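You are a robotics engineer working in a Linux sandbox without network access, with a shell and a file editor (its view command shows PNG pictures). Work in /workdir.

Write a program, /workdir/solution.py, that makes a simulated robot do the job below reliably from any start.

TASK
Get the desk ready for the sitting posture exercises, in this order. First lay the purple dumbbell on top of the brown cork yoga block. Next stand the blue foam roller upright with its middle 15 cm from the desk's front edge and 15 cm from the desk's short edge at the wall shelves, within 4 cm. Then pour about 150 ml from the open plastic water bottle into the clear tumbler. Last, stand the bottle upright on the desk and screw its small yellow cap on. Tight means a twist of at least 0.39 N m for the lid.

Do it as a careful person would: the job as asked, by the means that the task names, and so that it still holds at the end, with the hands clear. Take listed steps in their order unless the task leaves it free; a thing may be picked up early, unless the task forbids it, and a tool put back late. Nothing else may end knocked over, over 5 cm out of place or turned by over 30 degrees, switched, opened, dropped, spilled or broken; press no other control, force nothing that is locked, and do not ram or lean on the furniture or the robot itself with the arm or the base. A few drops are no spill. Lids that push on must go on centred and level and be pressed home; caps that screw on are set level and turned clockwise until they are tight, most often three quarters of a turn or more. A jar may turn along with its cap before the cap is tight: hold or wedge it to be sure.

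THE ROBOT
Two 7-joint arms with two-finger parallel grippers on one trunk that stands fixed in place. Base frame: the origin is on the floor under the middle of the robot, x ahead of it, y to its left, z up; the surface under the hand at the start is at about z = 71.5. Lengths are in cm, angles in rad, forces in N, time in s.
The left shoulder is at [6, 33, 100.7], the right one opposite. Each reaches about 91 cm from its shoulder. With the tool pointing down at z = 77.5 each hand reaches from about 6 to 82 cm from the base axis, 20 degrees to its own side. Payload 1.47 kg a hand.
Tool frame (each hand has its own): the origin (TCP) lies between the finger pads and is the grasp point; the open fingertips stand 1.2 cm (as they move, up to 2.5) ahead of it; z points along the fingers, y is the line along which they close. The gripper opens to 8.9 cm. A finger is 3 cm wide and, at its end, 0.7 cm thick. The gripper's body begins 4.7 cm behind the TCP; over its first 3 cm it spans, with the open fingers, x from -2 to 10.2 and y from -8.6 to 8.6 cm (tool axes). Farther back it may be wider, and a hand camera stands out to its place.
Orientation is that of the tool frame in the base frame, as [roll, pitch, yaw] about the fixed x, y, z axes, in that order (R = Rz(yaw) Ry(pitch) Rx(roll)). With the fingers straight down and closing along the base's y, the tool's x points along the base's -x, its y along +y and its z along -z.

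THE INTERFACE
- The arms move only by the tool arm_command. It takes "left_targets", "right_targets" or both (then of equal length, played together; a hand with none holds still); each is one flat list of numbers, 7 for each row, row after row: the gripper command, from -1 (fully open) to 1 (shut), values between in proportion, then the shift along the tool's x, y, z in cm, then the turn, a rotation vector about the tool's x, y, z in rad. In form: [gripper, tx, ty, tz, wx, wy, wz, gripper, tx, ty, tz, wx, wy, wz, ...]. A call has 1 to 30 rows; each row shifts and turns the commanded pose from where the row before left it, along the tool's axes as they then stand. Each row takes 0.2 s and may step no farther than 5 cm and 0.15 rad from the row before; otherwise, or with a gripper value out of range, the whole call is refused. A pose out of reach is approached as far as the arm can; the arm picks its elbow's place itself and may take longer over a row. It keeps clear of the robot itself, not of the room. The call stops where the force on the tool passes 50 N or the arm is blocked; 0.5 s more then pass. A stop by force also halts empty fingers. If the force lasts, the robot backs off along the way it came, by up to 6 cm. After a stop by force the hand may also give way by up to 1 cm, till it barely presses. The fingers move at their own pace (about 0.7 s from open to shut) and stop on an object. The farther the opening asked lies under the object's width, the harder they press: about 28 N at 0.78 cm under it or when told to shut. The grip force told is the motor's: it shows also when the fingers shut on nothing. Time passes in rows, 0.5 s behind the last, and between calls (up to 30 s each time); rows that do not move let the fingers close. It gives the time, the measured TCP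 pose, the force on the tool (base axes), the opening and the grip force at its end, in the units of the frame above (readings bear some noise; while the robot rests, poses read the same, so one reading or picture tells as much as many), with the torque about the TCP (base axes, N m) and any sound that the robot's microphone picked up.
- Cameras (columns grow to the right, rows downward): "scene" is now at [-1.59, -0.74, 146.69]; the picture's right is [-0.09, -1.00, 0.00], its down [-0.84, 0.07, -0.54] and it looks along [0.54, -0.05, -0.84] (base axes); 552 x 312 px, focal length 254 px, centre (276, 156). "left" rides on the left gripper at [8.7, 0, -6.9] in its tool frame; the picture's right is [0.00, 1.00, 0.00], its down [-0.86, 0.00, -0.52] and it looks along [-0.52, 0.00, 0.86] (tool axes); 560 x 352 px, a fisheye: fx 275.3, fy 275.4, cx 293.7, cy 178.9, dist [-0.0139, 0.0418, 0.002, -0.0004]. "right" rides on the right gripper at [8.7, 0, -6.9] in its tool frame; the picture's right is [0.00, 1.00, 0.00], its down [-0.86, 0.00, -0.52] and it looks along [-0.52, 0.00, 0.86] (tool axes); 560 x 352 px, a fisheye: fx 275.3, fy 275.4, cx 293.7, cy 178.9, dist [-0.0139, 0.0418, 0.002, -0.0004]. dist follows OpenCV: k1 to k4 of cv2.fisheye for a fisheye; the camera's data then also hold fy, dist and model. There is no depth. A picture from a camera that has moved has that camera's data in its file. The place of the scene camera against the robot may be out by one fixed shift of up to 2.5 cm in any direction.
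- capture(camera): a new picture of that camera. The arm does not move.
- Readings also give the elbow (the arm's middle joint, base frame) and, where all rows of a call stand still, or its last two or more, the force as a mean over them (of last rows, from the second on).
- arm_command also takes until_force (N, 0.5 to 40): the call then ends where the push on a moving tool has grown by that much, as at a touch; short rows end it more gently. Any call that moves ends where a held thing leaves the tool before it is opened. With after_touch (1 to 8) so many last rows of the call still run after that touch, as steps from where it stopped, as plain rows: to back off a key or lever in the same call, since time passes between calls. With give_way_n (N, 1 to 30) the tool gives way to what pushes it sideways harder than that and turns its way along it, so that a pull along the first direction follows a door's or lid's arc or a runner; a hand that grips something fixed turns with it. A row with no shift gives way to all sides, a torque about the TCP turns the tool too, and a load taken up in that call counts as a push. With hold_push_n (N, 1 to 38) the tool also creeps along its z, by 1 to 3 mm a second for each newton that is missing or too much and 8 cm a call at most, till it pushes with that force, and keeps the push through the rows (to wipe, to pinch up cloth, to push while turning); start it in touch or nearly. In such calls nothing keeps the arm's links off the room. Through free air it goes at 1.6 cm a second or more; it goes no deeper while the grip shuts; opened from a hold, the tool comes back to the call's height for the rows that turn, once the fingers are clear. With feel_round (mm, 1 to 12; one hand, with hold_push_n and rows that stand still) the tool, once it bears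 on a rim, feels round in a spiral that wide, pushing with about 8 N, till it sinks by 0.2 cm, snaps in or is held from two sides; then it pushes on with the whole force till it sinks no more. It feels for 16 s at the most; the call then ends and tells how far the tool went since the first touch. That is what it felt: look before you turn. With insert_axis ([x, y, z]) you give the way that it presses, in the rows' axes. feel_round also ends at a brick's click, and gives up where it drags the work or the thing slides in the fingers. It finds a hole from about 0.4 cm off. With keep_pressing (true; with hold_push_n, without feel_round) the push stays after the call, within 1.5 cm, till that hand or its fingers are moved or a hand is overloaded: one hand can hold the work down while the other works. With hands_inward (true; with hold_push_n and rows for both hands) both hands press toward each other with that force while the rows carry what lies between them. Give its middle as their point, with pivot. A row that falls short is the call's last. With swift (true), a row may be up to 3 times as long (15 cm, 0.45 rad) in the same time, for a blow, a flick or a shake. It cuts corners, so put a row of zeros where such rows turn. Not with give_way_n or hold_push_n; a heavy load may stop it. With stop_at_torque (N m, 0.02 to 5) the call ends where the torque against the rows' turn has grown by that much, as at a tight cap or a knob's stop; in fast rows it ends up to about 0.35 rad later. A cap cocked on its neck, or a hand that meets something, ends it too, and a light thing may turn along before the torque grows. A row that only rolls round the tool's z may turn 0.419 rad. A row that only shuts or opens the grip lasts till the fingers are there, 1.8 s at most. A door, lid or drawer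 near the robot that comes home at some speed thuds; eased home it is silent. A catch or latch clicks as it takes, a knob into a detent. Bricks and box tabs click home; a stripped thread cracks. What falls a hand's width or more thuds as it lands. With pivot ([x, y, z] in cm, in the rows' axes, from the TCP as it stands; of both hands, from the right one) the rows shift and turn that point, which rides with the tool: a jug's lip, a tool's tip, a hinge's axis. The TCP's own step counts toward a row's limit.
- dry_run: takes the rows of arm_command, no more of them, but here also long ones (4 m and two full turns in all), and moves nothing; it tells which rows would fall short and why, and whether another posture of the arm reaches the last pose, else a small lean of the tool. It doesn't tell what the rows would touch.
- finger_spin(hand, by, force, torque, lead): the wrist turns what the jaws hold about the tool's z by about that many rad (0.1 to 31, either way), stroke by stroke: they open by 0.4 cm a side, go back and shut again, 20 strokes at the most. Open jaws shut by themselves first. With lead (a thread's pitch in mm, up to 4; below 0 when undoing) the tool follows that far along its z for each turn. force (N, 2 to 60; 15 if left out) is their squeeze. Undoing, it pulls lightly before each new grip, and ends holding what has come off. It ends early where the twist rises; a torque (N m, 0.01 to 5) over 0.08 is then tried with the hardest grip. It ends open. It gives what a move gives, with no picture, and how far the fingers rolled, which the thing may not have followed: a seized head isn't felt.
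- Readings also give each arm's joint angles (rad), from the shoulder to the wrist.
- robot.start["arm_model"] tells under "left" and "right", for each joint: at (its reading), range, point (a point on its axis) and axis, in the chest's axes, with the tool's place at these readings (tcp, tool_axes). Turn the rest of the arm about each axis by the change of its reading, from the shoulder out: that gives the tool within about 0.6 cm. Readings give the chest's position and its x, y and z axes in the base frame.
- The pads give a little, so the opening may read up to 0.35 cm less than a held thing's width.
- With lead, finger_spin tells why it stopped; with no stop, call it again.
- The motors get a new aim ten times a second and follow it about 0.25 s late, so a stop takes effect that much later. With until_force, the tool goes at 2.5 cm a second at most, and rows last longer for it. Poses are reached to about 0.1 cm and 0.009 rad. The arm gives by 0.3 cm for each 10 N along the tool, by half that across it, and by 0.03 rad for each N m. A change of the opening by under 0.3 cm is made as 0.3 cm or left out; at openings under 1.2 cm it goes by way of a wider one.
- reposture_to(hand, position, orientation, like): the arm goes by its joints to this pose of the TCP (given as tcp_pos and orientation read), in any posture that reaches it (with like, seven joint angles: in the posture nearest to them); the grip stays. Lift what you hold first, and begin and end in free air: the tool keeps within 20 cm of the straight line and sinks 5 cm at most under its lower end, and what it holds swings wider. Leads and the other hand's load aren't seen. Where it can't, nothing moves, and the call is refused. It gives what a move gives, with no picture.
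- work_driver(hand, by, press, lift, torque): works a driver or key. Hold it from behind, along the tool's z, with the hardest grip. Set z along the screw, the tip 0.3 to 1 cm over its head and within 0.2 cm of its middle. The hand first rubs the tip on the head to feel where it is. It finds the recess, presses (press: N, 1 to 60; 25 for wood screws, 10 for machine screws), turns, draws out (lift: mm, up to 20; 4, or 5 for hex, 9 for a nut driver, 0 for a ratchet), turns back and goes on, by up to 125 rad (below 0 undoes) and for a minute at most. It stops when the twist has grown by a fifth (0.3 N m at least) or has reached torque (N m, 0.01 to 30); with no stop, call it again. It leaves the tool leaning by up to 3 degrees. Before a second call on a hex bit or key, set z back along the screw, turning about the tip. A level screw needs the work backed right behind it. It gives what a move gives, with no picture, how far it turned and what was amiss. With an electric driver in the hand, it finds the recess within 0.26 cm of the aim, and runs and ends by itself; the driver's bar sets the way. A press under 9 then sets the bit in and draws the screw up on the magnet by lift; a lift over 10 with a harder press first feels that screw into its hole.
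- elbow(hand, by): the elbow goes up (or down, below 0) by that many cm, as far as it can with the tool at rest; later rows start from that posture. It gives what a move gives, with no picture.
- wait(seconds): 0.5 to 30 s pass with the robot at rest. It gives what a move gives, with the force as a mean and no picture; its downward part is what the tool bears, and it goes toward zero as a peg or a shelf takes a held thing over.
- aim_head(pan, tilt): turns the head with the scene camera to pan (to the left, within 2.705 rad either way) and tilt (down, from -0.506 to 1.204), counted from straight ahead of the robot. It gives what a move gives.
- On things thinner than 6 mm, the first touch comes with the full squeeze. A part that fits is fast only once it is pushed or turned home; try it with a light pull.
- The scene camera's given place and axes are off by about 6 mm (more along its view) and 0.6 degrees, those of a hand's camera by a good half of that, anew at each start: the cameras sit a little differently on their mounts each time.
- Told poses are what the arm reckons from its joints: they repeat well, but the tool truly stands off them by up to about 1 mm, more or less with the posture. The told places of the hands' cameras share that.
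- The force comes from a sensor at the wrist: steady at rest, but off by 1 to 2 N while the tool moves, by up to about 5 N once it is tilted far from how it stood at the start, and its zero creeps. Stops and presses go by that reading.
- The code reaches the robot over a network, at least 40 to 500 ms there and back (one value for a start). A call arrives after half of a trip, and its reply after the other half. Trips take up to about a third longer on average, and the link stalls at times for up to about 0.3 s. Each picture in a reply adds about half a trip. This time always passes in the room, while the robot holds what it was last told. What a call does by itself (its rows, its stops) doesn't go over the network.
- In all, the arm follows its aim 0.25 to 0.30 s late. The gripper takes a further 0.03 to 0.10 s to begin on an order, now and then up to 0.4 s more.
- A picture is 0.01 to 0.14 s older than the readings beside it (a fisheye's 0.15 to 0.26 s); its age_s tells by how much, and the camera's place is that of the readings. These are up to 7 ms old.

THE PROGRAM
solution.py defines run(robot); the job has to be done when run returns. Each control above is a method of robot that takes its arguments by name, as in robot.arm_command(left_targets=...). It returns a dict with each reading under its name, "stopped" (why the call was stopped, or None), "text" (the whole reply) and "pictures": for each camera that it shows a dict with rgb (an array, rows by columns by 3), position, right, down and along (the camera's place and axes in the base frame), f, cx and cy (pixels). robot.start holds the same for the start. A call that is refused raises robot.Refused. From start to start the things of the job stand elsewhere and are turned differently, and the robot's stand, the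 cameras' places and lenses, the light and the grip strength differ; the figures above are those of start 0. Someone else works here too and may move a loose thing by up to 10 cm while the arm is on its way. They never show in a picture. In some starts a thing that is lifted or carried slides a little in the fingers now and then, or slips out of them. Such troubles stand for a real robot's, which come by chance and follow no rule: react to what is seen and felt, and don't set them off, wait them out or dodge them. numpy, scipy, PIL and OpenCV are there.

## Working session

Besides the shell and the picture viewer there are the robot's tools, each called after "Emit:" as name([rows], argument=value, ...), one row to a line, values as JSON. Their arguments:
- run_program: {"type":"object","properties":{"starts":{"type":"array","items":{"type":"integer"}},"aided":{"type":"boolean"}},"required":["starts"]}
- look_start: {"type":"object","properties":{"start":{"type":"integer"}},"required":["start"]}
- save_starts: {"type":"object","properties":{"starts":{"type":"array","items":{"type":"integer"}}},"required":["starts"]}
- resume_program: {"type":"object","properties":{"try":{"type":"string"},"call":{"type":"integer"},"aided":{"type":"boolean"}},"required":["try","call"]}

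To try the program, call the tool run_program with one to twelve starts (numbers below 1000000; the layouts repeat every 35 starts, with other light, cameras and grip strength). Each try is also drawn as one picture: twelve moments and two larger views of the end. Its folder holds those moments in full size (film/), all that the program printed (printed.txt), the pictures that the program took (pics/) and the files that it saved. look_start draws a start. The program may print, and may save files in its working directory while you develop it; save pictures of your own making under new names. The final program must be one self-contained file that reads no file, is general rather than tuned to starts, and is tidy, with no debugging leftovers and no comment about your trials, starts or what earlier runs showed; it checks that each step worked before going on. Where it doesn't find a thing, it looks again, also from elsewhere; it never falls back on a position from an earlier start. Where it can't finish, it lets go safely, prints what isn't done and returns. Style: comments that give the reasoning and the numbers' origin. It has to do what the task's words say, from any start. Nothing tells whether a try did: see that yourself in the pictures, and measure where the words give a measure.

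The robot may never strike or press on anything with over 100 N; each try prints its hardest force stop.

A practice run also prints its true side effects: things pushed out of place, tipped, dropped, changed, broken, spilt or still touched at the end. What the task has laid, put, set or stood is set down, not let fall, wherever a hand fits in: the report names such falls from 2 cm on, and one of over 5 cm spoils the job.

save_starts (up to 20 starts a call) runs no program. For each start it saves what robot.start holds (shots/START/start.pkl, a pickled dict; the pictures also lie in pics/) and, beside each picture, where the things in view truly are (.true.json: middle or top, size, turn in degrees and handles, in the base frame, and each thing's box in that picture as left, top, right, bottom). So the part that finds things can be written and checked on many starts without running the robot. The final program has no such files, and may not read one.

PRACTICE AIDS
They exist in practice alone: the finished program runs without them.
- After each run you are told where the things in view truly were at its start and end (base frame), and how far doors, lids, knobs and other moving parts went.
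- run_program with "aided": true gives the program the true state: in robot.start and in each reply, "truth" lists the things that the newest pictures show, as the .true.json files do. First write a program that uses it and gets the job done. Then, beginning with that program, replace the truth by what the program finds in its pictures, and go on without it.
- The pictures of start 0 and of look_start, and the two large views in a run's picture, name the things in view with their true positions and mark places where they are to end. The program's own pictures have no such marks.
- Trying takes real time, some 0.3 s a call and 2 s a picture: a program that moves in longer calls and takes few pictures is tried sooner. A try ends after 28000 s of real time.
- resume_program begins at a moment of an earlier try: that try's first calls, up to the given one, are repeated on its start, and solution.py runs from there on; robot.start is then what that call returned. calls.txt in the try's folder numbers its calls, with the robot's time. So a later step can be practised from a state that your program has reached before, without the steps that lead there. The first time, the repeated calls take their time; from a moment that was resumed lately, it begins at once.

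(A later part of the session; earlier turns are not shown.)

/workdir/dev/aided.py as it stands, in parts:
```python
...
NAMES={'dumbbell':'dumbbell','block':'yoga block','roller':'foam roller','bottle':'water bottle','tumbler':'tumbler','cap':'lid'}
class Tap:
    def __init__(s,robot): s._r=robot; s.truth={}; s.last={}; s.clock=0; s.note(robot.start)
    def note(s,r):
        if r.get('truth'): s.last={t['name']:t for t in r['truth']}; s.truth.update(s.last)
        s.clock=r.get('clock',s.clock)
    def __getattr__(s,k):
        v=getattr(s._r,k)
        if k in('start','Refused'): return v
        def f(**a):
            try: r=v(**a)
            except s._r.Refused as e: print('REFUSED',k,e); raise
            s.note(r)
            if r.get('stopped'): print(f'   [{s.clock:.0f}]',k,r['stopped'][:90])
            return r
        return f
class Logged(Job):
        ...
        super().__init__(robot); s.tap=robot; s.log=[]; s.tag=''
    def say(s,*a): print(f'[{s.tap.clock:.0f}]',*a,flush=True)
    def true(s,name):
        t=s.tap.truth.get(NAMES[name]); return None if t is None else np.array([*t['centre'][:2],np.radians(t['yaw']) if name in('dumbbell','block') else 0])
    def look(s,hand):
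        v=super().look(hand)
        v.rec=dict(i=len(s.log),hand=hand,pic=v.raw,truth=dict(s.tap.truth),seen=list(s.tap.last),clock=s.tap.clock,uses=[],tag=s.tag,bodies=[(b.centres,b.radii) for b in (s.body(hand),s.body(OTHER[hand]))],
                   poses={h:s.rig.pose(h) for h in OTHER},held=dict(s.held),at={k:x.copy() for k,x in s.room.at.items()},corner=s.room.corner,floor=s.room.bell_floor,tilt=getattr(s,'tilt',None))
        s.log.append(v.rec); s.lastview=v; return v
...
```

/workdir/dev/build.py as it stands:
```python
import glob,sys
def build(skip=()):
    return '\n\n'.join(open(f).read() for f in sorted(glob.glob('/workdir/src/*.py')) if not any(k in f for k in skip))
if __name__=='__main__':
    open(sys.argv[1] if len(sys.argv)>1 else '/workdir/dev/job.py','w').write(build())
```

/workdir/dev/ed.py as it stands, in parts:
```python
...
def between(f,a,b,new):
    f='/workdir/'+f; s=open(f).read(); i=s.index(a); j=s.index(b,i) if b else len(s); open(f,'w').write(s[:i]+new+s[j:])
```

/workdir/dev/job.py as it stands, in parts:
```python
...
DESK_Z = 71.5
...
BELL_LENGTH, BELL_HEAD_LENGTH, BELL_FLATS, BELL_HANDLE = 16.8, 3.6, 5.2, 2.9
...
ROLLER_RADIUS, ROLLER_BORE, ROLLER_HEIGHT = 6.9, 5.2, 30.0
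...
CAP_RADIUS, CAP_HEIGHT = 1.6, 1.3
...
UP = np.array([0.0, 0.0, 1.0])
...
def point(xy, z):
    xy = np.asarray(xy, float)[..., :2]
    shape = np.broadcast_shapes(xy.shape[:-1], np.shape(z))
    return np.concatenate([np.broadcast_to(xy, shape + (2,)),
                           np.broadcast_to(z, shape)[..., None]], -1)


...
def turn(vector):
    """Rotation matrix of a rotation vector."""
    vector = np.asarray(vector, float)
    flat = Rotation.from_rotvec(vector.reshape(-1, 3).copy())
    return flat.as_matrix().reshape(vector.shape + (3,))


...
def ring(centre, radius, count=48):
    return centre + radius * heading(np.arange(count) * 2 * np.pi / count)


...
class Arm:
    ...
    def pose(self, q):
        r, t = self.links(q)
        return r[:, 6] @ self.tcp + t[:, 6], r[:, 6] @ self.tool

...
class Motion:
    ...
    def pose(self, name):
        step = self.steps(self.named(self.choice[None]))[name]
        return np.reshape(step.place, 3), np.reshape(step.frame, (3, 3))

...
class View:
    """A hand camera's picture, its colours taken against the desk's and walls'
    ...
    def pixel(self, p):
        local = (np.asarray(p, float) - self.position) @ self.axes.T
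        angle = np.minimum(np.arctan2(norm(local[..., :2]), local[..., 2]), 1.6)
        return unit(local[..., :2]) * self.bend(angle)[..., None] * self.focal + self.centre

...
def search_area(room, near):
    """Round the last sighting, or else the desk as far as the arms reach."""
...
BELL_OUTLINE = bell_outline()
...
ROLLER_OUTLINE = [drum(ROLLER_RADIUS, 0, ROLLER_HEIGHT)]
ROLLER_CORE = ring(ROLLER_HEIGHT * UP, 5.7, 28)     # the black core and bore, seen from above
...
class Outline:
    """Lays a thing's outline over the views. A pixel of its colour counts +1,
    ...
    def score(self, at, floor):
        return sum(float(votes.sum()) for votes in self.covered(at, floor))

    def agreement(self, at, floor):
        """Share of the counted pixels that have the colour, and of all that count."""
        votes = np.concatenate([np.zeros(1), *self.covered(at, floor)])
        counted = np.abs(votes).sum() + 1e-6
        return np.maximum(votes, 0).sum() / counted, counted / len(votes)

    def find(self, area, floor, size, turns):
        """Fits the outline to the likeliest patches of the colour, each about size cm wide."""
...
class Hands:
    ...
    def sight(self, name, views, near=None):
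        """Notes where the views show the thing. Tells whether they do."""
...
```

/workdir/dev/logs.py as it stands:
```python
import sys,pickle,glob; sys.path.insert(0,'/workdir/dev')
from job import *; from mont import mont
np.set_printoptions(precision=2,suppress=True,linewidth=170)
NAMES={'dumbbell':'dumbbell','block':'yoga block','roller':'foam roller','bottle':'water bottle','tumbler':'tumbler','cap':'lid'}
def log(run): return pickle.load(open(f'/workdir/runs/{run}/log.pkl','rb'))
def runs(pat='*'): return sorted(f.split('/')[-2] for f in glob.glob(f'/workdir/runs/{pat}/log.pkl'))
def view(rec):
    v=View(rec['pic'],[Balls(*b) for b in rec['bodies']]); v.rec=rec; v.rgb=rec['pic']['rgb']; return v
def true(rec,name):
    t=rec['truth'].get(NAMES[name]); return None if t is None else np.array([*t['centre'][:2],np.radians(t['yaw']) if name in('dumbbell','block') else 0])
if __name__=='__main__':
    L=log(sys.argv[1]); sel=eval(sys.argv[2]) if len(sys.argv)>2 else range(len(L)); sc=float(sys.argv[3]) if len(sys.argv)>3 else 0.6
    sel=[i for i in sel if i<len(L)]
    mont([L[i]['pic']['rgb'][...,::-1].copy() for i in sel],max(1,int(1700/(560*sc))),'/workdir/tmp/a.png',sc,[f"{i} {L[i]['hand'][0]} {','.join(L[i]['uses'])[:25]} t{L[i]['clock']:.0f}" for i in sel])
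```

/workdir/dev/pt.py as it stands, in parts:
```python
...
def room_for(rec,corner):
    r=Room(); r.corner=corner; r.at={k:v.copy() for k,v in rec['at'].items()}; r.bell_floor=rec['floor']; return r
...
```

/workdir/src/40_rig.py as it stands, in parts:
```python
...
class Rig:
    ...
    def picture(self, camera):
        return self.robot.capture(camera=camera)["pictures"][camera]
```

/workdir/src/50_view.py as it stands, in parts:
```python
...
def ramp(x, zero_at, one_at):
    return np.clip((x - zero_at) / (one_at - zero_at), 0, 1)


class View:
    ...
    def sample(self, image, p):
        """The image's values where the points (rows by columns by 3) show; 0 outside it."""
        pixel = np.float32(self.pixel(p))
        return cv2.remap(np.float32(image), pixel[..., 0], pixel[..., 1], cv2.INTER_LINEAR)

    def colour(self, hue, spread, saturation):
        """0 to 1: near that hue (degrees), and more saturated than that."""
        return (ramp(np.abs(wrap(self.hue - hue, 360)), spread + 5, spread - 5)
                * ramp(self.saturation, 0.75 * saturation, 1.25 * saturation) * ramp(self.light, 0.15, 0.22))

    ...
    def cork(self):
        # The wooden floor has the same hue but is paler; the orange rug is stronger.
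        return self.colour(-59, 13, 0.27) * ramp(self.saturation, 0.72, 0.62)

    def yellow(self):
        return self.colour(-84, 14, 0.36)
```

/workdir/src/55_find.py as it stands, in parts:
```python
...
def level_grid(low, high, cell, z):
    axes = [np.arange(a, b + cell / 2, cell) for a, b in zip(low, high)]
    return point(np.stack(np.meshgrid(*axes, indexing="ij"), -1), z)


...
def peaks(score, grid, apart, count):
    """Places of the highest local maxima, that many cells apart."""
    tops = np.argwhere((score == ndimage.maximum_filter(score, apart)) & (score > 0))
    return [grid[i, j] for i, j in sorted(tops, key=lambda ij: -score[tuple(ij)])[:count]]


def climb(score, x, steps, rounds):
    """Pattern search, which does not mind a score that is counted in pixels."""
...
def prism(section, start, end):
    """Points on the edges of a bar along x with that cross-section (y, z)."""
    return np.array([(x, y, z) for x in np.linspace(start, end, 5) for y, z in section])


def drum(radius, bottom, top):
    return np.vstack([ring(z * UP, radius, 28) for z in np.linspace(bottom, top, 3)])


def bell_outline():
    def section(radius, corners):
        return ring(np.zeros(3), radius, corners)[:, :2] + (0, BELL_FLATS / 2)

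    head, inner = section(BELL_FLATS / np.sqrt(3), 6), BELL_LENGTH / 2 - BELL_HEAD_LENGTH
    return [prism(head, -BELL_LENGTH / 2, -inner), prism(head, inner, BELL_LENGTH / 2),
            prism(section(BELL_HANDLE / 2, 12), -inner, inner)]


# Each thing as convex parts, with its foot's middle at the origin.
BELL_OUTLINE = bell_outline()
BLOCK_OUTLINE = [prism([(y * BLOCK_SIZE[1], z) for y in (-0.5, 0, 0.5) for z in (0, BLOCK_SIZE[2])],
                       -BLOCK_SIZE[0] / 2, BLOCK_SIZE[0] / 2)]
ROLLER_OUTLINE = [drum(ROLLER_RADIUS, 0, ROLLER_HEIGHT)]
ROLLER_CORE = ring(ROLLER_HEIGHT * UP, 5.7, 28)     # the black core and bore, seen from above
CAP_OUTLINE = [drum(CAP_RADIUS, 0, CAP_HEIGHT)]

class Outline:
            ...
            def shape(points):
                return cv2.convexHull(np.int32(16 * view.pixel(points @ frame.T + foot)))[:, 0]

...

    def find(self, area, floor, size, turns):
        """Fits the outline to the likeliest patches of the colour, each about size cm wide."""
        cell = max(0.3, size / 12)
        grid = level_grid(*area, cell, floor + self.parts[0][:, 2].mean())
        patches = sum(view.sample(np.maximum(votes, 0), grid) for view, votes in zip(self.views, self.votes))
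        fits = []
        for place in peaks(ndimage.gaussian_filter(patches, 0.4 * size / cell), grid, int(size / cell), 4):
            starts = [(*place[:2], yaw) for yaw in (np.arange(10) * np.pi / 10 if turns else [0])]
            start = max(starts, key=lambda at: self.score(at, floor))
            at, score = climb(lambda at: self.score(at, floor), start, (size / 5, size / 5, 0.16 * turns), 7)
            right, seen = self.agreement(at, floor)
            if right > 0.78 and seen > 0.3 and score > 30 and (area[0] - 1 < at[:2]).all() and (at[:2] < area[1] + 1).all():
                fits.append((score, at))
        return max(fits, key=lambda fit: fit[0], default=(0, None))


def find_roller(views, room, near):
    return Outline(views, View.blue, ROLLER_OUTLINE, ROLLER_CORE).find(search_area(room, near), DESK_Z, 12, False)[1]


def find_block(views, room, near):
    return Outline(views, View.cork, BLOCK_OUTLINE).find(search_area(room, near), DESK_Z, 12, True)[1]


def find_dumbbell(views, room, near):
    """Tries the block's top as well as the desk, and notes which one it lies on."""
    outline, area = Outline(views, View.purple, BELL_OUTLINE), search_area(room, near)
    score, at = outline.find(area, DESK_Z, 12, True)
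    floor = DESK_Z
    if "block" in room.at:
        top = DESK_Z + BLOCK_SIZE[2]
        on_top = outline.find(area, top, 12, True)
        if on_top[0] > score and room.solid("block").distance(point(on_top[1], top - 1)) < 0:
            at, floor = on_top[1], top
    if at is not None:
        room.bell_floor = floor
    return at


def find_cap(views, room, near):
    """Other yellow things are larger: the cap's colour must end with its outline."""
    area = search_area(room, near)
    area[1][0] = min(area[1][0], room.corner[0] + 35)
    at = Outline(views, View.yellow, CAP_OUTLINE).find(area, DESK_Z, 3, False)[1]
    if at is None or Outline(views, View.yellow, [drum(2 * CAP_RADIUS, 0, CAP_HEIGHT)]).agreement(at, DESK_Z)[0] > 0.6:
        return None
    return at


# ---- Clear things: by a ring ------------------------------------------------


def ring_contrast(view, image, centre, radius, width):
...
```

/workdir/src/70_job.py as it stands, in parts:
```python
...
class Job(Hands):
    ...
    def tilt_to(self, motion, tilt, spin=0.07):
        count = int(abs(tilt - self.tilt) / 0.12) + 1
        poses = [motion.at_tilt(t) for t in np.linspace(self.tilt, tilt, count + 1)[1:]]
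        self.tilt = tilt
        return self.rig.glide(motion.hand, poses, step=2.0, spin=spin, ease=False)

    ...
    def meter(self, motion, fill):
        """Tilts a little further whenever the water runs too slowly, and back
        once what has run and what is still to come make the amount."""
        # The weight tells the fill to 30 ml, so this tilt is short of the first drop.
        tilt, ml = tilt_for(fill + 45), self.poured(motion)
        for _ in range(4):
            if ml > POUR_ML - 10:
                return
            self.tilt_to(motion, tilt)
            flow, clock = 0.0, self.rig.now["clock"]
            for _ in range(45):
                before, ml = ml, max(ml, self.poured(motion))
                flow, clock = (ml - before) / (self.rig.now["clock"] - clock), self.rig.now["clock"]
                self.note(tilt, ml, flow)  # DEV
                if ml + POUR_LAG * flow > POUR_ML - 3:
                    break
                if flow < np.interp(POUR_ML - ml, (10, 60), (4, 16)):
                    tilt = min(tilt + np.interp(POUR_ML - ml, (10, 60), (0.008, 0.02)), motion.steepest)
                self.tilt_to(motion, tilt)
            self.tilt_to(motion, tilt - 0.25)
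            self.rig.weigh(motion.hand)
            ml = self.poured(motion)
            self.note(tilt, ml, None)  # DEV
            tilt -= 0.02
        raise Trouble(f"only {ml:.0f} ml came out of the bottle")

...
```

View /workdir/tmp/a.png

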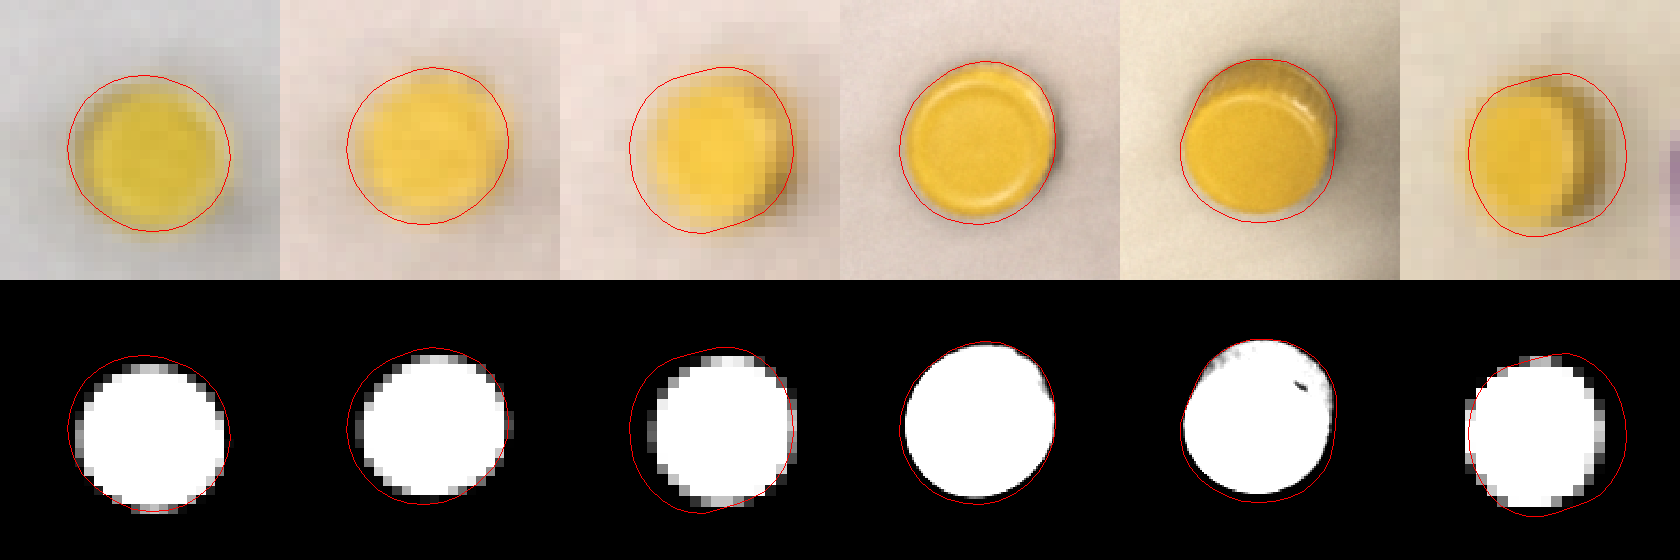

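```bash
cd /workdir; python3 - <<'E'
import sys; sys.path.insert(0,'dev'); from ed import *
f='src/55_find.py'
sub(f,"CAP_OUTLINE = [drum(CAP_RADIUS, 0, CAP_HEIGHT)]","CAP_OUTLINE = [drum(CAP_RADIUS - 0.15, 0, CAP_HEIGHT - 0.15)]      # its edges are rounded")
sub(f,"""            starts = [(*place[:2], yaw) for yaw in (np.arange(10) * np.pi / 10 if turns else [0])]
""","""            about = level_grid(place[:2] - size / 2, place[:2] + size / 2, size / 4, 0.0).reshape(-1, 3)
            starts = [(x, y, yaw) for x, y, _ in about for yaw in (np.arange(8) * np.pi / 8 if turns else [0])]
""")
sub(f,"(size / 5, size / 5, 0.16 * turns), 7)","(size / 8, size / 8, 0.2 * turns), 6)")
sub(f,"right > 0.78 and","right > 0.75 and")
sub(f,"""        return None
    return at


# ---- Clear""","""        return None
    # The middle of the colour is finer than the outline's fit.
    grid = level_grid(at[:2] - 2.6, at[:2] + 2.6, 0.04, DESK_Z + CAP_HEIGHT / 2)
    return point(np.average(grid, (0, 1), sum(view.sample(view.yellow(), grid) for view in views)), 0.0)


# ---- Clear""")
sub('src/50_view.py',"self.colour(-59, 13, 0.27) * ramp(self.saturation, 0.72, 0.62)","self.colour(-58, 11, 0.27) * ramp(self.saturation, 0.6, 0.5)")
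sub('src/40_rig.py',"""        return self.robot.capture(camera=camera)["pictures"][camera]""","""        self.now = self.robot.capture(camera=camera)
        return self.now["pictures"][camera]""")
f='dev/aided.py'
sub(f,"    def say(s,*a): print(f'[{s.tap.clock:.0f}]',*a,flush=True)\n","""    def say(s,*a): say(f'[{s.tap.clock:.0f}]',*a)
    def go(s,m,*names,**how):
        super().go(m,*names,**how)
        if names[-1] in('before','grasp','up','beside') or names[-1]=='over' and isinstance(m,(StandRoller,LayDumbbell)): s.look(m.hand).rec['uses'].append('x '+names[-1])
""")
sub(f,"class Tap:","def say(*a):\n    with open('say.txt','a') as f: print(*a,file=f)\nJ.print=lambda *a:(say('PRINT',*a),print(*a))\nclass Tap:")
sub(f,"print(f'   [{s.clock:.0f}]',k,r['stopped'][:90])","say(f'   [{s.clock:.0f}]',k,r['stopped'][:90])")
sub(f,"print('REFUSED',k,e)","say('REFUSED',k,e)")
E
python3 dev/build.py; cd dev; python3 pt.py '01[45]*' dumbbell,roller,cap,block | grep -v "^('\(cap\|block\|roller\)', '\(lay_du l\|stand_ r\)"
```

```text
('block', 'lay_du r') 11 none 0 med 1.23 max 2.10 yaw 2.8 q  t 0.1
       015_start3 4 [-0.52  1.85  1.73] None
       015_start3 7 [-0.28  2.08 -1.14] None
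('block', 'stand_ l') 2 none 1 med 0.32 max 0.32 yaw 5.6 q  t 0.0
       015_start0 22 None None
       015_start0 20 None None
       015_start0 21 [-0.51  1.66 -1.1 ] None
('block', 'survey') 4 none 0 med 0.48 max 0.51 yaw 2.6 q  t 0.5
('cap', 'lay_du r') 4 none 0 med 0.28 max 0.40 yaw 0.0 q  t 0.0
('cap', 'screw_ r') 8 none 3 med 0.31 max 5.85 yaw 0.0 q  t 0.0
       014_start3 31 None None
       014_start3 33 [-4.58 -3.64  0.  ] None
       014_start3 35 None None
       014_start3 37 None None
('cap', 'stand_ l') 2 none 0 med 0.23 max 0.30 yaw 0.0 q  t 0.0
('cap', 'survey') 4 none 0 med 0.15 max 0.28 yaw 0.0 q  t 0.1
('dumbbell', 'lay_du l') 16 none 1 med 0.40 max 11.62 yaw 39.3 q  t 0.2
       015_start0 9 None None
       015_start3 6 [ 10.88  -4.08 -39.27] None
('dumbbell', 'lay_du r') 2 none 0 med 0.15 max 0.17 yaw 0.4 q  t 0.1
('dumbbell', 'stand_ l') 2 none 1 med 0.38 max 0.38 yaw 1.0 q  t 0.1
       015_start0 22 None None
('dumbbell', 'stand_ r') 2 none 0 med 6.33 max 10.20 yaw 21.7 q  t 0.1
       015_start0 20 [ 6.02  8.24 -2.43] None
       015_start0 21 [  1.58   1.88 -21.7 ] None
('dumbbell', 'survey') 4 none 0 med 0.19 max 0.25 yaw 0.7 q  t 0.4
('roller', 'lay_du r') 2 none 0 med 0.93 max 1.34 yaw 0.0 q  t 0.0
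       015_start0 11 [-0.44  1.26  0.  ] None
('roller', 'stand_ l') 17 none 1 med 0.19 max 0.35 yaw 0.0 q  t 0.1
       015_start3 11 None None
       015_start0 21 [-0.5   1.16  0.  ] None
('roller', 'survey') 4 none 0 med 0.08 max 0.11 yaw 0.0 q  t 0.1
```

```bash
cd /workdir/dev; cat > t10.py <<'E'
from logs import *; from pt import room_for
ims=[]
for run,k,name in (('015_start3',6,'dumbbell'),('015_start3',11,'roller'),('015_start0',7,'dumbbell')):
    L=log(run); rec=L[k]; v=view(rec); tr=true(rec,name); room=room_for(rec,rec['corner'])
    o=Outline([v],View.purple,BELL_OUTLINE) if name=='dumbbell' else Outline([v],View.blue,ROLLER_OUTLINE,ROLLER_CORE)
    print(o.score(tr,DESK_Z),o.agreement(tr,DESK_Z),o.find(search_area(room,tr),DESK_Z,12,name=='dumbbell'),o.find(search_area(room,tr),DESK_Z+7.5,12,True),room.at.get('block'))
    a=v.rgb[...,::-1].copy(); b=cv2.cvtColor(np.uint8((o.votes[0]+1)*127),cv2.COLOR_GRAY2BGR)
    for part in o.parts+([o.hole] if o.hole is not None else []):
        h=cv2.convexHull(np.int32(v.pixel(part@turn(tr[2]*UP).T+point(tr,DESK_Z))))
        for im in(a,b): cv2.polylines(im,[h],True,(0,0,255),1)
    ims.append(np.vstack([a,b]))
cv2.imwrite('/workdir/tmp/a.png',np.hstack(ims))
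E
python3 t10.py
```

```text
16457.5859375 (np.float64(0.8767163414390763), np.float64(0.9839401054477026)) (3015.65576171875, array([47.69, -6.25,  2.42])) (0, None) [54.7  27.8   1.64]
1478.2569580078125 (np.float64(0.732219808338759), np.float64(0.9140962036668195)) (0, None) (0, None) [54.7  27.8   1.64]
14765.791015625 (np.float64(0.8790167635358634), np.float64(0.9764435860865183)) (3621.15576171875, array([46.59, -2.  ,  2.16])) (0, None) [58.02 36.13  2.08]
```

View /workdir/tmp/a.png

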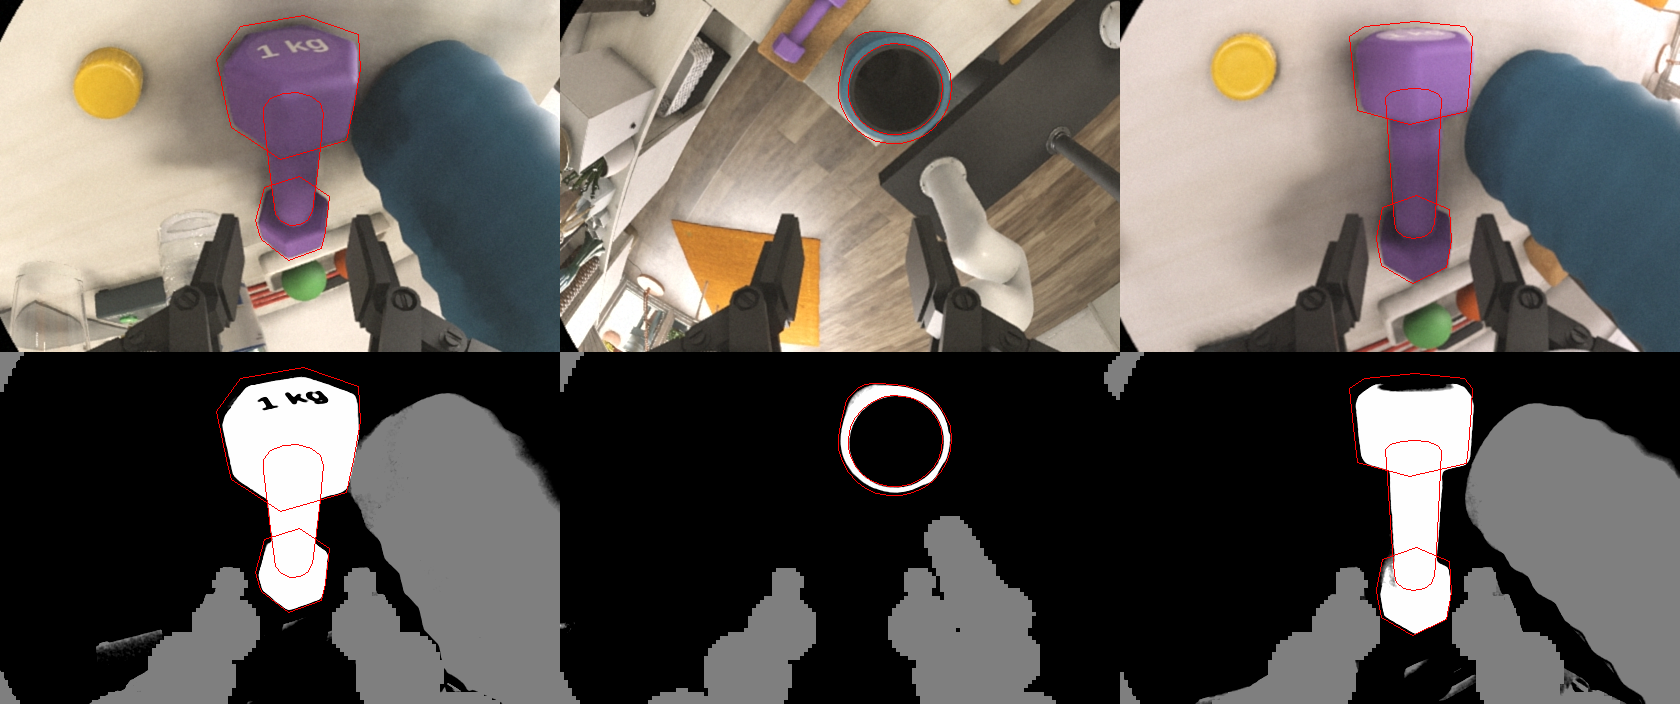

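```bash
cd /workdir; python3 - <<'E'
import sys; sys.path.insert(0,'dev'); from ed import *
f='src/55_find.py'
between(f,"    def find(self, area, floor, size, turns):","def find_roller",'''    def guesses(self, area, floor, cell, turns):
        """The poses at which the most of some points just inside the thing fall on its colour."""
        points = np.vstack([0.92 * part + 0.08 * part.mean(0) for part in self.parts])
        points = points[np.linspace(0, len(points) - 1, 23).astype(int)]
        grid, yaws = level_grid(*area, cell, floor), np.arange(12 if turns else 1) * np.pi / 12
        hits = np.zeros((len(yaws),) + grid.shape[:2])
        for hit, yaw in zip(hits, yaws):
            spread = (grid[:, :, None] + points @ turn(yaw * UP).T).reshape(len(grid), -1, 3)
            for view, votes in zip(self.views, self.votes):
                hit += view.sample(np.maximum(votes, 0), spread).reshape(hit.shape + (-1,)).sum(-1)
        return peaks(hits.max(0), point(grid, yaws[hits.argmax(0)]), 5, 4)

    def find(self, area, floor, cell, turns):
        """The best fit's score and pose. Three quarters of it must have the colour, a third be in sight."""
        fits = []
        for guess in self.guesses(area, floor, cell, turns):
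            at, score = climb(lambda at: self.score(at, floor), guess, (cell, cell, 0.16 * turns), 6)
            right, seen = self.agreement(at, floor)
            if right > 0.75 and seen > 0.33 and score > 30 and (area[0] - 1 < at[:2]).all() and (at[:2] < area[1] + 1).all():
                fits.append((score, at))
        return max(fits, key=lambda fit: fit[0], default=(0, None))


''')
s=open('/workdir/'+f).read()
s=s.replace("DESK_Z, 12, False)","DESK_Z, 1.5, False)").replace("DESK_Z, 12, True)","DESK_Z, 1.5, True)").replace("top, 12, True)","top, 1.5, True)").replace("DESK_Z, 3, False)","DESK_Z, 0.5, False)")
open('/workdir/'+f,'w').write(s)
between(f,"def bell_outline():","BELL_OUTLINE =",'''def bell_outline():
    def section(radius, corners):
        return ring(np.zeros(3), radius, corners)[:, :2] + (0, BELL_FLATS / 2)

    head = section(BELL_FLATS / np.sqrt(3) - ROUNDING, 6)
    inner, outer = BELL_LENGTH / 2 - BELL_HEAD_LENGTH + ROUNDING, BELL_LENGTH / 2 - ROUNDING
    return [prism(head, -outer, -inner), prism(head, inner, outer), prism(section(BELL_HANDLE / 2, 12), -inner, inner)]


# Each thing as convex parts, with its foot's middle at the origin.
ROUNDING = 0.15      # what rounded edges take off an outline, cm
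''')
sub(f,"ROLLER_OUTLINE = [drum(ROLLER_RADIUS, 0, ROLLER_HEIGHT)]","ROLLER_OUTLINE = [drum(ROLLER_RADIUS - ROUNDING, 0, ROLLER_HEIGHT - ROUNDING)]")
sub(f,"CAP_OUTLINE = [drum(CAP_RADIUS - 0.15, 0, CAP_HEIGHT - 0.15)]      # its edges are rounded","CAP_OUTLINE = [drum(CAP_RADIUS - ROUNDING, 0, CAP_HEIGHT - ROUNDING)]")
sub(f,"ring(ROLLER_HEIGHT * UP, 5.7, 28)","ring(ROLLER_HEIGHT * UP, 5.8, 28)")
E
python3 dev/build.py; cd dev; python3 pt.py '01[45]*' dumbbell,roller,cap,block | grep -v "^('\(cap\|block\|roller\)', '\(lay_du l\|stand_ r\)"
```

```text
       015_start0 8 None None
('block', 'lay_du r') 11 none 0 med 1.24 max 2.13 yaw 9.9 q  t 0.0
       015_start0 11 [ 0.12  2.13 -9.9 ] None
       015_start3 4 [-0.52  1.93  0.01] None
       015_start3 7 [-0.25  2.    0.01] None
('block', 'stand_ l') 2 none 1 med 0.13 max 0.13 yaw 5.7 q  t 0.0
       015_start0 22 None None
       015_start0 20 [-0.03  1.55  0.31] None
       015_start0 21 [-0.31  2.02 -2.04] None
('block', 'survey') 4 none 0 med 0.63 max 1.13 yaw 3.8 q  t 0.7
('cap', 'lay_du r') 4 none 0 med 0.28 max 0.40 yaw 0.0 q  t 0.1
('cap', 'screw_ r') 8 none 3 med 0.31 max 5.85 yaw 0.0 q  t 0.0
       014_start3 31 None None
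       014_start3 33 [-4.55 -3.68  0.  ] None
       014_start3 35 None None
       014_start3 37 None None
('cap', 'stand_ l') 2 none 0 med 0.23 max 0.30 yaw 0.0 q  t 0.0
('cap', 'survey') 4 none 0 med 0.15 max 0.28 yaw 0.0 q  t 0.3
('dumbbell', 'lay_du l') 16 none 1 med 0.21 max 0.46 yaw 0.7 q  t 0.3
       015_start0 9 None None
('dumbbell', 'lay_du r') 2 none 0 med 0.22 max 0.23 yaw 0.2 q  t 0.1
('dumbbell', 'stand_ l') 2 none 1 med 0.23 max 0.23 yaw 0.1 q  t 0.1
       015_start0 22 None None
('dumbbell', 'stand_ r') 2 none 0 med 1.54 max 2.16 yaw 22.6 q  t 0.1
       015_start0 21 [  1.58   1.48 -22.56] None
('dumbbell', 'survey') 4 none 0 med 0.19 max 0.31 yaw 0.6 q  t 1.3
('roller', 'lay_du r') 2 none 0 med 0.83 max 1.02 yaw 0.0 q  t 0.0
       015_start0 11 [-0.41  0.93  0.  ] None
('roller', 'stand_ l') 17 none 0 med 0.22 max 0.39 yaw 0.0 q  t 0.1
       015_start0 21 [-0.53  1.06  0.  ] None
('roller', 'survey') 4 none 0 med 0.07 max 0.13 yaw 0.0 q  t 0.4
```

Emit:
run_program(starts=[0,3], aided=true)

```text
start 0: the program crashed; ended at 2 s after 2 calls; force stops 0; side effects: none; picture: runs/016_start0/film.png
truly, at the start (base frame, cm): dumbbell middle [37.0, 3.0, 74.1], turned 0.0 degrees; yoga block middle [58.4, 35.2, 75.2], turned -59.0 degrees; foam roller middle [37.0, 15.0, 86.5], turned -90.0 degrees; desk top [66.5, -30.0, 71.5], turned -90.0 degrees; water bottle middle [32.2, -21.8, 82.1], turned -127.0 degrees; tumbler middle [39.4, -41.1, 76.1], turned -98.0 degrees; start key middle [55.7, -19.5, 75.1], slid to -0.0 (shut 0.0, open 0.2); timer dial middle [57.4, -11.6, 75.9], turned to 0.0 degrees (shut 0.0, open 270.0); stretch timer middle [57.0, -15.0, 73.3], turned -90.0 degrees; hourglass middle [68.5, -25.5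, 77.7], turned -90.0 degrees
truly, at the end (base frame, cm): dumbbell middle [37.0, 3.0, 74.1], turned 0.0 degrees; yoga block middle [58.4, 35.2, 75.2], turned -59.0 degrees; foam roller middle [37.0, 15.0, 86.5], turned -90.0 degrees; desk top [66.5, -30.0, 71.5], turned -90.0 degrees; water bottle middle [32.2, -21.8, 82.1], turned -127.0 degrees; tumbler middle [39.4, -41.1, 76.1], turned -98.0 degrees
truly, parts that move: start key slides from 0 (shut) to 2 (open) mm: -0 at the start, -0 to -0 on the way, -0 at the end; timer dial turns from 0 (shut) to 270 (open) degrees: 0 at the start, 0 to 0 on the way, 0 at the end
Traceback (most recent call last):
  File "solution.py", line 3, in run
    def run(robot): aided.go(robot,aided.Aided)
                    ~~~~~~~~^^^^^^^^^^^^^^^^^^^
  File "/workdir/dev/aided.py", line 83, in go
    try: J.run(Tap(robot),make)
         ~~~~~^^^^^^^^^^^^^^^^^
  File "/workdir/dev/job.py", line 1812, in run
    job.survey()
    ~~~~~~~~~~^^
  File "/workdir/dev/job.py", line 1573, in survey
    views.append(self.look(hand))
                 ~~~~~~~~~^^^^^^
  File "/workdir/dev/aided.py", line 34, in look
    v=super().look(hand)
  File "/workdir/dev/job.py", line 1524, in look
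    return View(self.rig.picture(hand), [self.body(hand), self.body(OTHER[hand])])
                                         ~~~~~~~~~^^^^^^
  File "/workdir/dev/job.py", line 1390, in body
    return Balls.round(self.arms[hand], self.rig.joints(hand), self.rig.width(hand))
                                        ~~~~~~~~~~~~~~~^^^^^^
  File "/workdir/dev/job.py", line 524, in joints
    return np.array(self.now[hand + "_joint angles"])
                    ~~~~~~~~^^^^^^^^^^^^^^^^^^^^^^^^
KeyError: 'right_joint angles'

start 3: the program crashed; ended at 2 s after 2 calls; force stops 0; side effects: none; picture: runs/016_start3/film.png
truly, at the start (base frame, cm): dumbbell middle [37.0, -2.0, 74.1], turned 0.0 degrees; yoga block middle [54.7, 27.8, 75.2], turned 94.0 degrees; foam roller middle [37.0, 10.0, 86.5], turned -90.0 degrees; desk top [66.5, -35.0, 71.5], turned -90.0 degrees; water bottle middle [44.3, -10.6, 82.1], turned -80.0 degrees; tumbler middle [45.4, -27.9, 76.1], turned -95.0 degrees; lid middle [29.0, -10.0, 72.1], turned -90.0 degrees
truly, at the end (base frame, cm): dumbbell middle [37.0, -2.0, 74.1], turned 0.0 degrees; yoga block middle [54.7, 27.8, 75.2], turned 94.0 degrees; foam roller middle [37.0, 10.0, 86.5], turned -90.0 degrees; desk top [66.5, -35.0, 71.5], turned -90.0 degrees; water bottle middle [44.3, -10.6, 82.1], turned -80.0 degrees; tumbler middle [45.4, -27.9, 76.1], turned -95.0 degrees
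Traceback (most recent call last):
  File "solution.py", line 3, in run
    def run(robot): aided.go(robot,aided.Aided)
                    ~~~~~~~~^^^^^^^^^^^^^^^^^^^
  File "/workdir/dev/aided.py", line 83, in go
    try: J.run(Tap(robot),make)
         ~~~~~^^^^^^^^^^^^^^^^^
  File "/workdir/dev/job.py", line 1812, in run
    job.survey()
    ~~~~~~~~~~^^
  File "/workdir/dev/job.py", line 1573, in survey
    views.append(self.look(hand))
                 ~~~~~~~~~^^^^^^
  File "/workdir/dev/aided.py", line 34, in look
    v=super().look(hand)
  File "/workdir/dev/job.py", line 1524, in look
    return View(self.rig.picture(hand), [self.body(hand), self.body(OTHER[hand])])
                                         ~~~~~~~~~^^^^^^
  File "/workdir/dev/job.py", line 1390, in body
    return Balls.round(self.arms[hand], self.rig.joints(hand), self.rig.width(hand))
                                        ~~~~~~~~~~~~~~~^^^^^^
  File "/workdir/dev/job.py", line 524, in joints
    return np.array(self.now[hand + "_joint angles"])
                    ~~~~~~~~^^^^^^^^^^^^^^^^^^^^^^^^
KeyError: 'right_joint angles'
```

```bash
cd /workdir; python3 - <<'E'
import sys; sys.path.insert(0,'dev'); from ed import *
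sub('src/40_rig.py',"""        self.now = self.robot.capture(camera=camera)
        return self.now["pictures"][camera]""","""        return self.robot.capture(camera=camera)["pictures"][camera]""")
sub('src/70_job.py',"""            self.tilt_to(motion, tilt)
            flow, clock = 0.0, self.rig.now["clock"]
            for _ in range(45):
                before""","""            for _ in range(45):
                clock = self.rig.now["clock"]
                self.tilt_to(motion, tilt)
                before""")
sub('src/70_job.py',"""                flow, clock = (ml - before) / (self.rig.now["clock"] - clock), self.rig.now["clock"]
""","""                flow = (ml - before) / (self.rig.now["clock"] - clock)
""")
sub('src/70_job.py',"""motion.steepest)
                self.tilt_to(motion, tilt)
""","""motion.steepest)
""")
E
python3 dev/build.py
```

```text
(no output)
```

Emit:
run_program(starts=[0,3], aided=true)

```text
start 0: the program ran to its end; ended at 442 s after 246 calls; force stops 0; side effects: none; picture: runs/017_start0/film.png
truly, at the start (base frame, cm): dumbbell middle [37.0, 3.0, 74.1], turned 0.0 degrees; yoga block middle [58.4, 35.2, 75.2], turned -59.0 degrees; foam roller middle [37.0, 15.0, 86.5], turned -90.0 degrees; desk top [66.5, -30.0, 71.5], turned -90.0 degrees; water bottle middle [32.2, -21.8, 82.1], turned -127.0 degrees; tumbler middle [39.4, -41.1, 76.1], turned -98.0 degrees; start key middle [55.7, -19.5, 75.1], slid to -0.0 (shut 0.0, open 0.2); timer dial middle [57.4, -11.6, 75.9], turned to 0.0 degrees (shut 0.0, open 270.0); stretch timer middle [57.0, -15.0, 73.3], turned -90.0 degrees; hourglass middle [68.5, -25.5, 77.7], turned -90.0 degrees
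truly, at the end (base frame, cm): dumbbell middle [57.7, 36.5, 81.6], turned 117.0 degrees; yoga block middle [58.4, 35.2, 75.2], turned -59.0 degrees; foam roller middle [38.8, 30.4, 86.5], turned -88.0 degrees; desk top [66.5, -30.0, 71.5], turned -90.0 degrees; water bottle middle [45.4, -15.4, 82.1], turned -57.0 degrees; tumbler middle [39.4, -41.1, 76.1], turned -98.0 degrees; lid middle [45.4, -15.4, 92.8], turned -110.0 degrees
truly, parts that move: start key slides from 0 (shut) to 2 (open) mm: -0 at the start, -0 to -0 on the way, -0 at the end; timer dial turns from 0 (shut) to 270 (open) degrees: 0 at the start, 0 to 0 on the way, 0 at the end; spray bottle trigger turns from 0 (shut) to 20 (open) degrees: -0 at the start, -0 to -0 on the way, -0 at the end; left pedal turns from 0 (shut) to 360 (open) degrees: -0 at the start, -0 to -0 on the way, -0 at the end
screw_cap_on: stopped in row 10 (left hand): the force on the tool changed by as much as was asked; the commanded pose now lies on the row's line, as far along as the tool got; trying again
seat [0.03 2.64] [0.1 2.1] 0.5868338833123374
felt 0.6268338833123295 None
seat [0.03 2.64] [0.1 2. ] 0.711672613766396
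felt 0.7216726137663869 None
seat [0.03 2.64] [0.11 2.4 ] 3.2677980693579656
felt 3.0877980693579588 None
seat [0.03 2.64] [0.11 2.54] 2.941210100660882
felt 2.8012101006608816 None
screw_cap_on: the cap does not go onto the neck; trying again
screw_cap_on: the arms have no room to cap the bottle; trying again
screw_cap_on: the arms have no room to cap the bottle; trying again
screw_cap_on: the arms have no room to cap the bottle; trying again
Stopped: five attempts failed. Not done: the cap is not screwed on.

start 3: the program ran to its end; ended at 559 s after 274 calls; force stops 0; side effects: none; picture: runs/017_start3/film.png
truly, at the start (base frame, cm): dumbbell middle [37.0, -2.0, 74.1], turned 0.0 degrees; yoga block middle [54.7, 27.8, 75.2], turned 94.0 degrees; foam roller middle [37.0, 10.0, 86.5], turned -90.0 degrees; desk top [66.5, -35.0, 71.5], turned -90.0 degrees; water bottle middle [44.3, -10.6, 82.1], turned -80.0 degrees; tumbler middle [45.4, -27.9, 76.1], turned -95.0 degrees; lid middle [29.0, -10.0, 72.1], turned -90.0 degrees
truly, at the end (base frame, cm): dumbbell middle [54.7, 27.7, 81.6], turned 94.0 degrees; yoga block middle [54.7, 27.8, 75.2], turned 94.0 degrees; foam roller middle [39.1, 25.2, 86.5], turned -94.0 degrees; desk top [66.5, -35.0, 71.5], turned -90.0 degrees; water bottle middle [46.2, -14.2, 82.1], turned -65.0 degrees; tumbler middle [45.4, -27.9, 76.1], turned -95.0 degrees; lid middle [46.2, -14.2, 92.8], turned -90.0 degrees
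truly, parts that move: timer dial turns from 0 (shut) to 270 (open) degrees: 0 at the start, 0 to 0 on the way, 0 at the end; start key slides from 0 (shut) to 2 (open) mm: -0 at the start, -0 to -0 on the way, -0 at the end
pour: stopped in row 10 (right hand): the force on the tool changed by as much as was asked; the commanded pose now lies on the row's line, as far along as the tool got; trying again
pour: stopped in row 10 (right hand): the force on the tool changed by as much as was asked; the commanded pose now lies on the row's line, as far along as the tool got; trying again
seat [-0.33  2.39] [-0.28  2.29] 0.469909734828704
felt 0.4599097348286989 None
seat [-0.33  2.39] [-0.28  2.35] 0.3795877751272485
felt 0.41958777512725476 None
seat [-0.33  2.39] [-0.26  2.29] 1.0774362680997598
felt 0.44743626809976433 stopped in row 3 (right hand): it sank and bears again, or is held from two sides; the commanded pose is now the measured one
seat [-0.33  2.39] [-0.25  2.25] 1.1300607150027702
felt 0.4900607150027696 stopped in row 3 (right hand): it sank and bears again, or is held from two sides; the commanded pose is now the measured one
screw_cap_on: the cap does not go onto the neck; trying again
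screw_cap_on: the arms have no room to cap the bottle; trying again
screw_cap_on: the arms have no room to cap the bottle; trying again
screw_cap_on: the arms have no room to cap the bottle; trying again
screw_cap_on: the arms have no room to cap the bottle; trying again
Stopped: five attempts failed. Not done: the cap is not screwed on.
```

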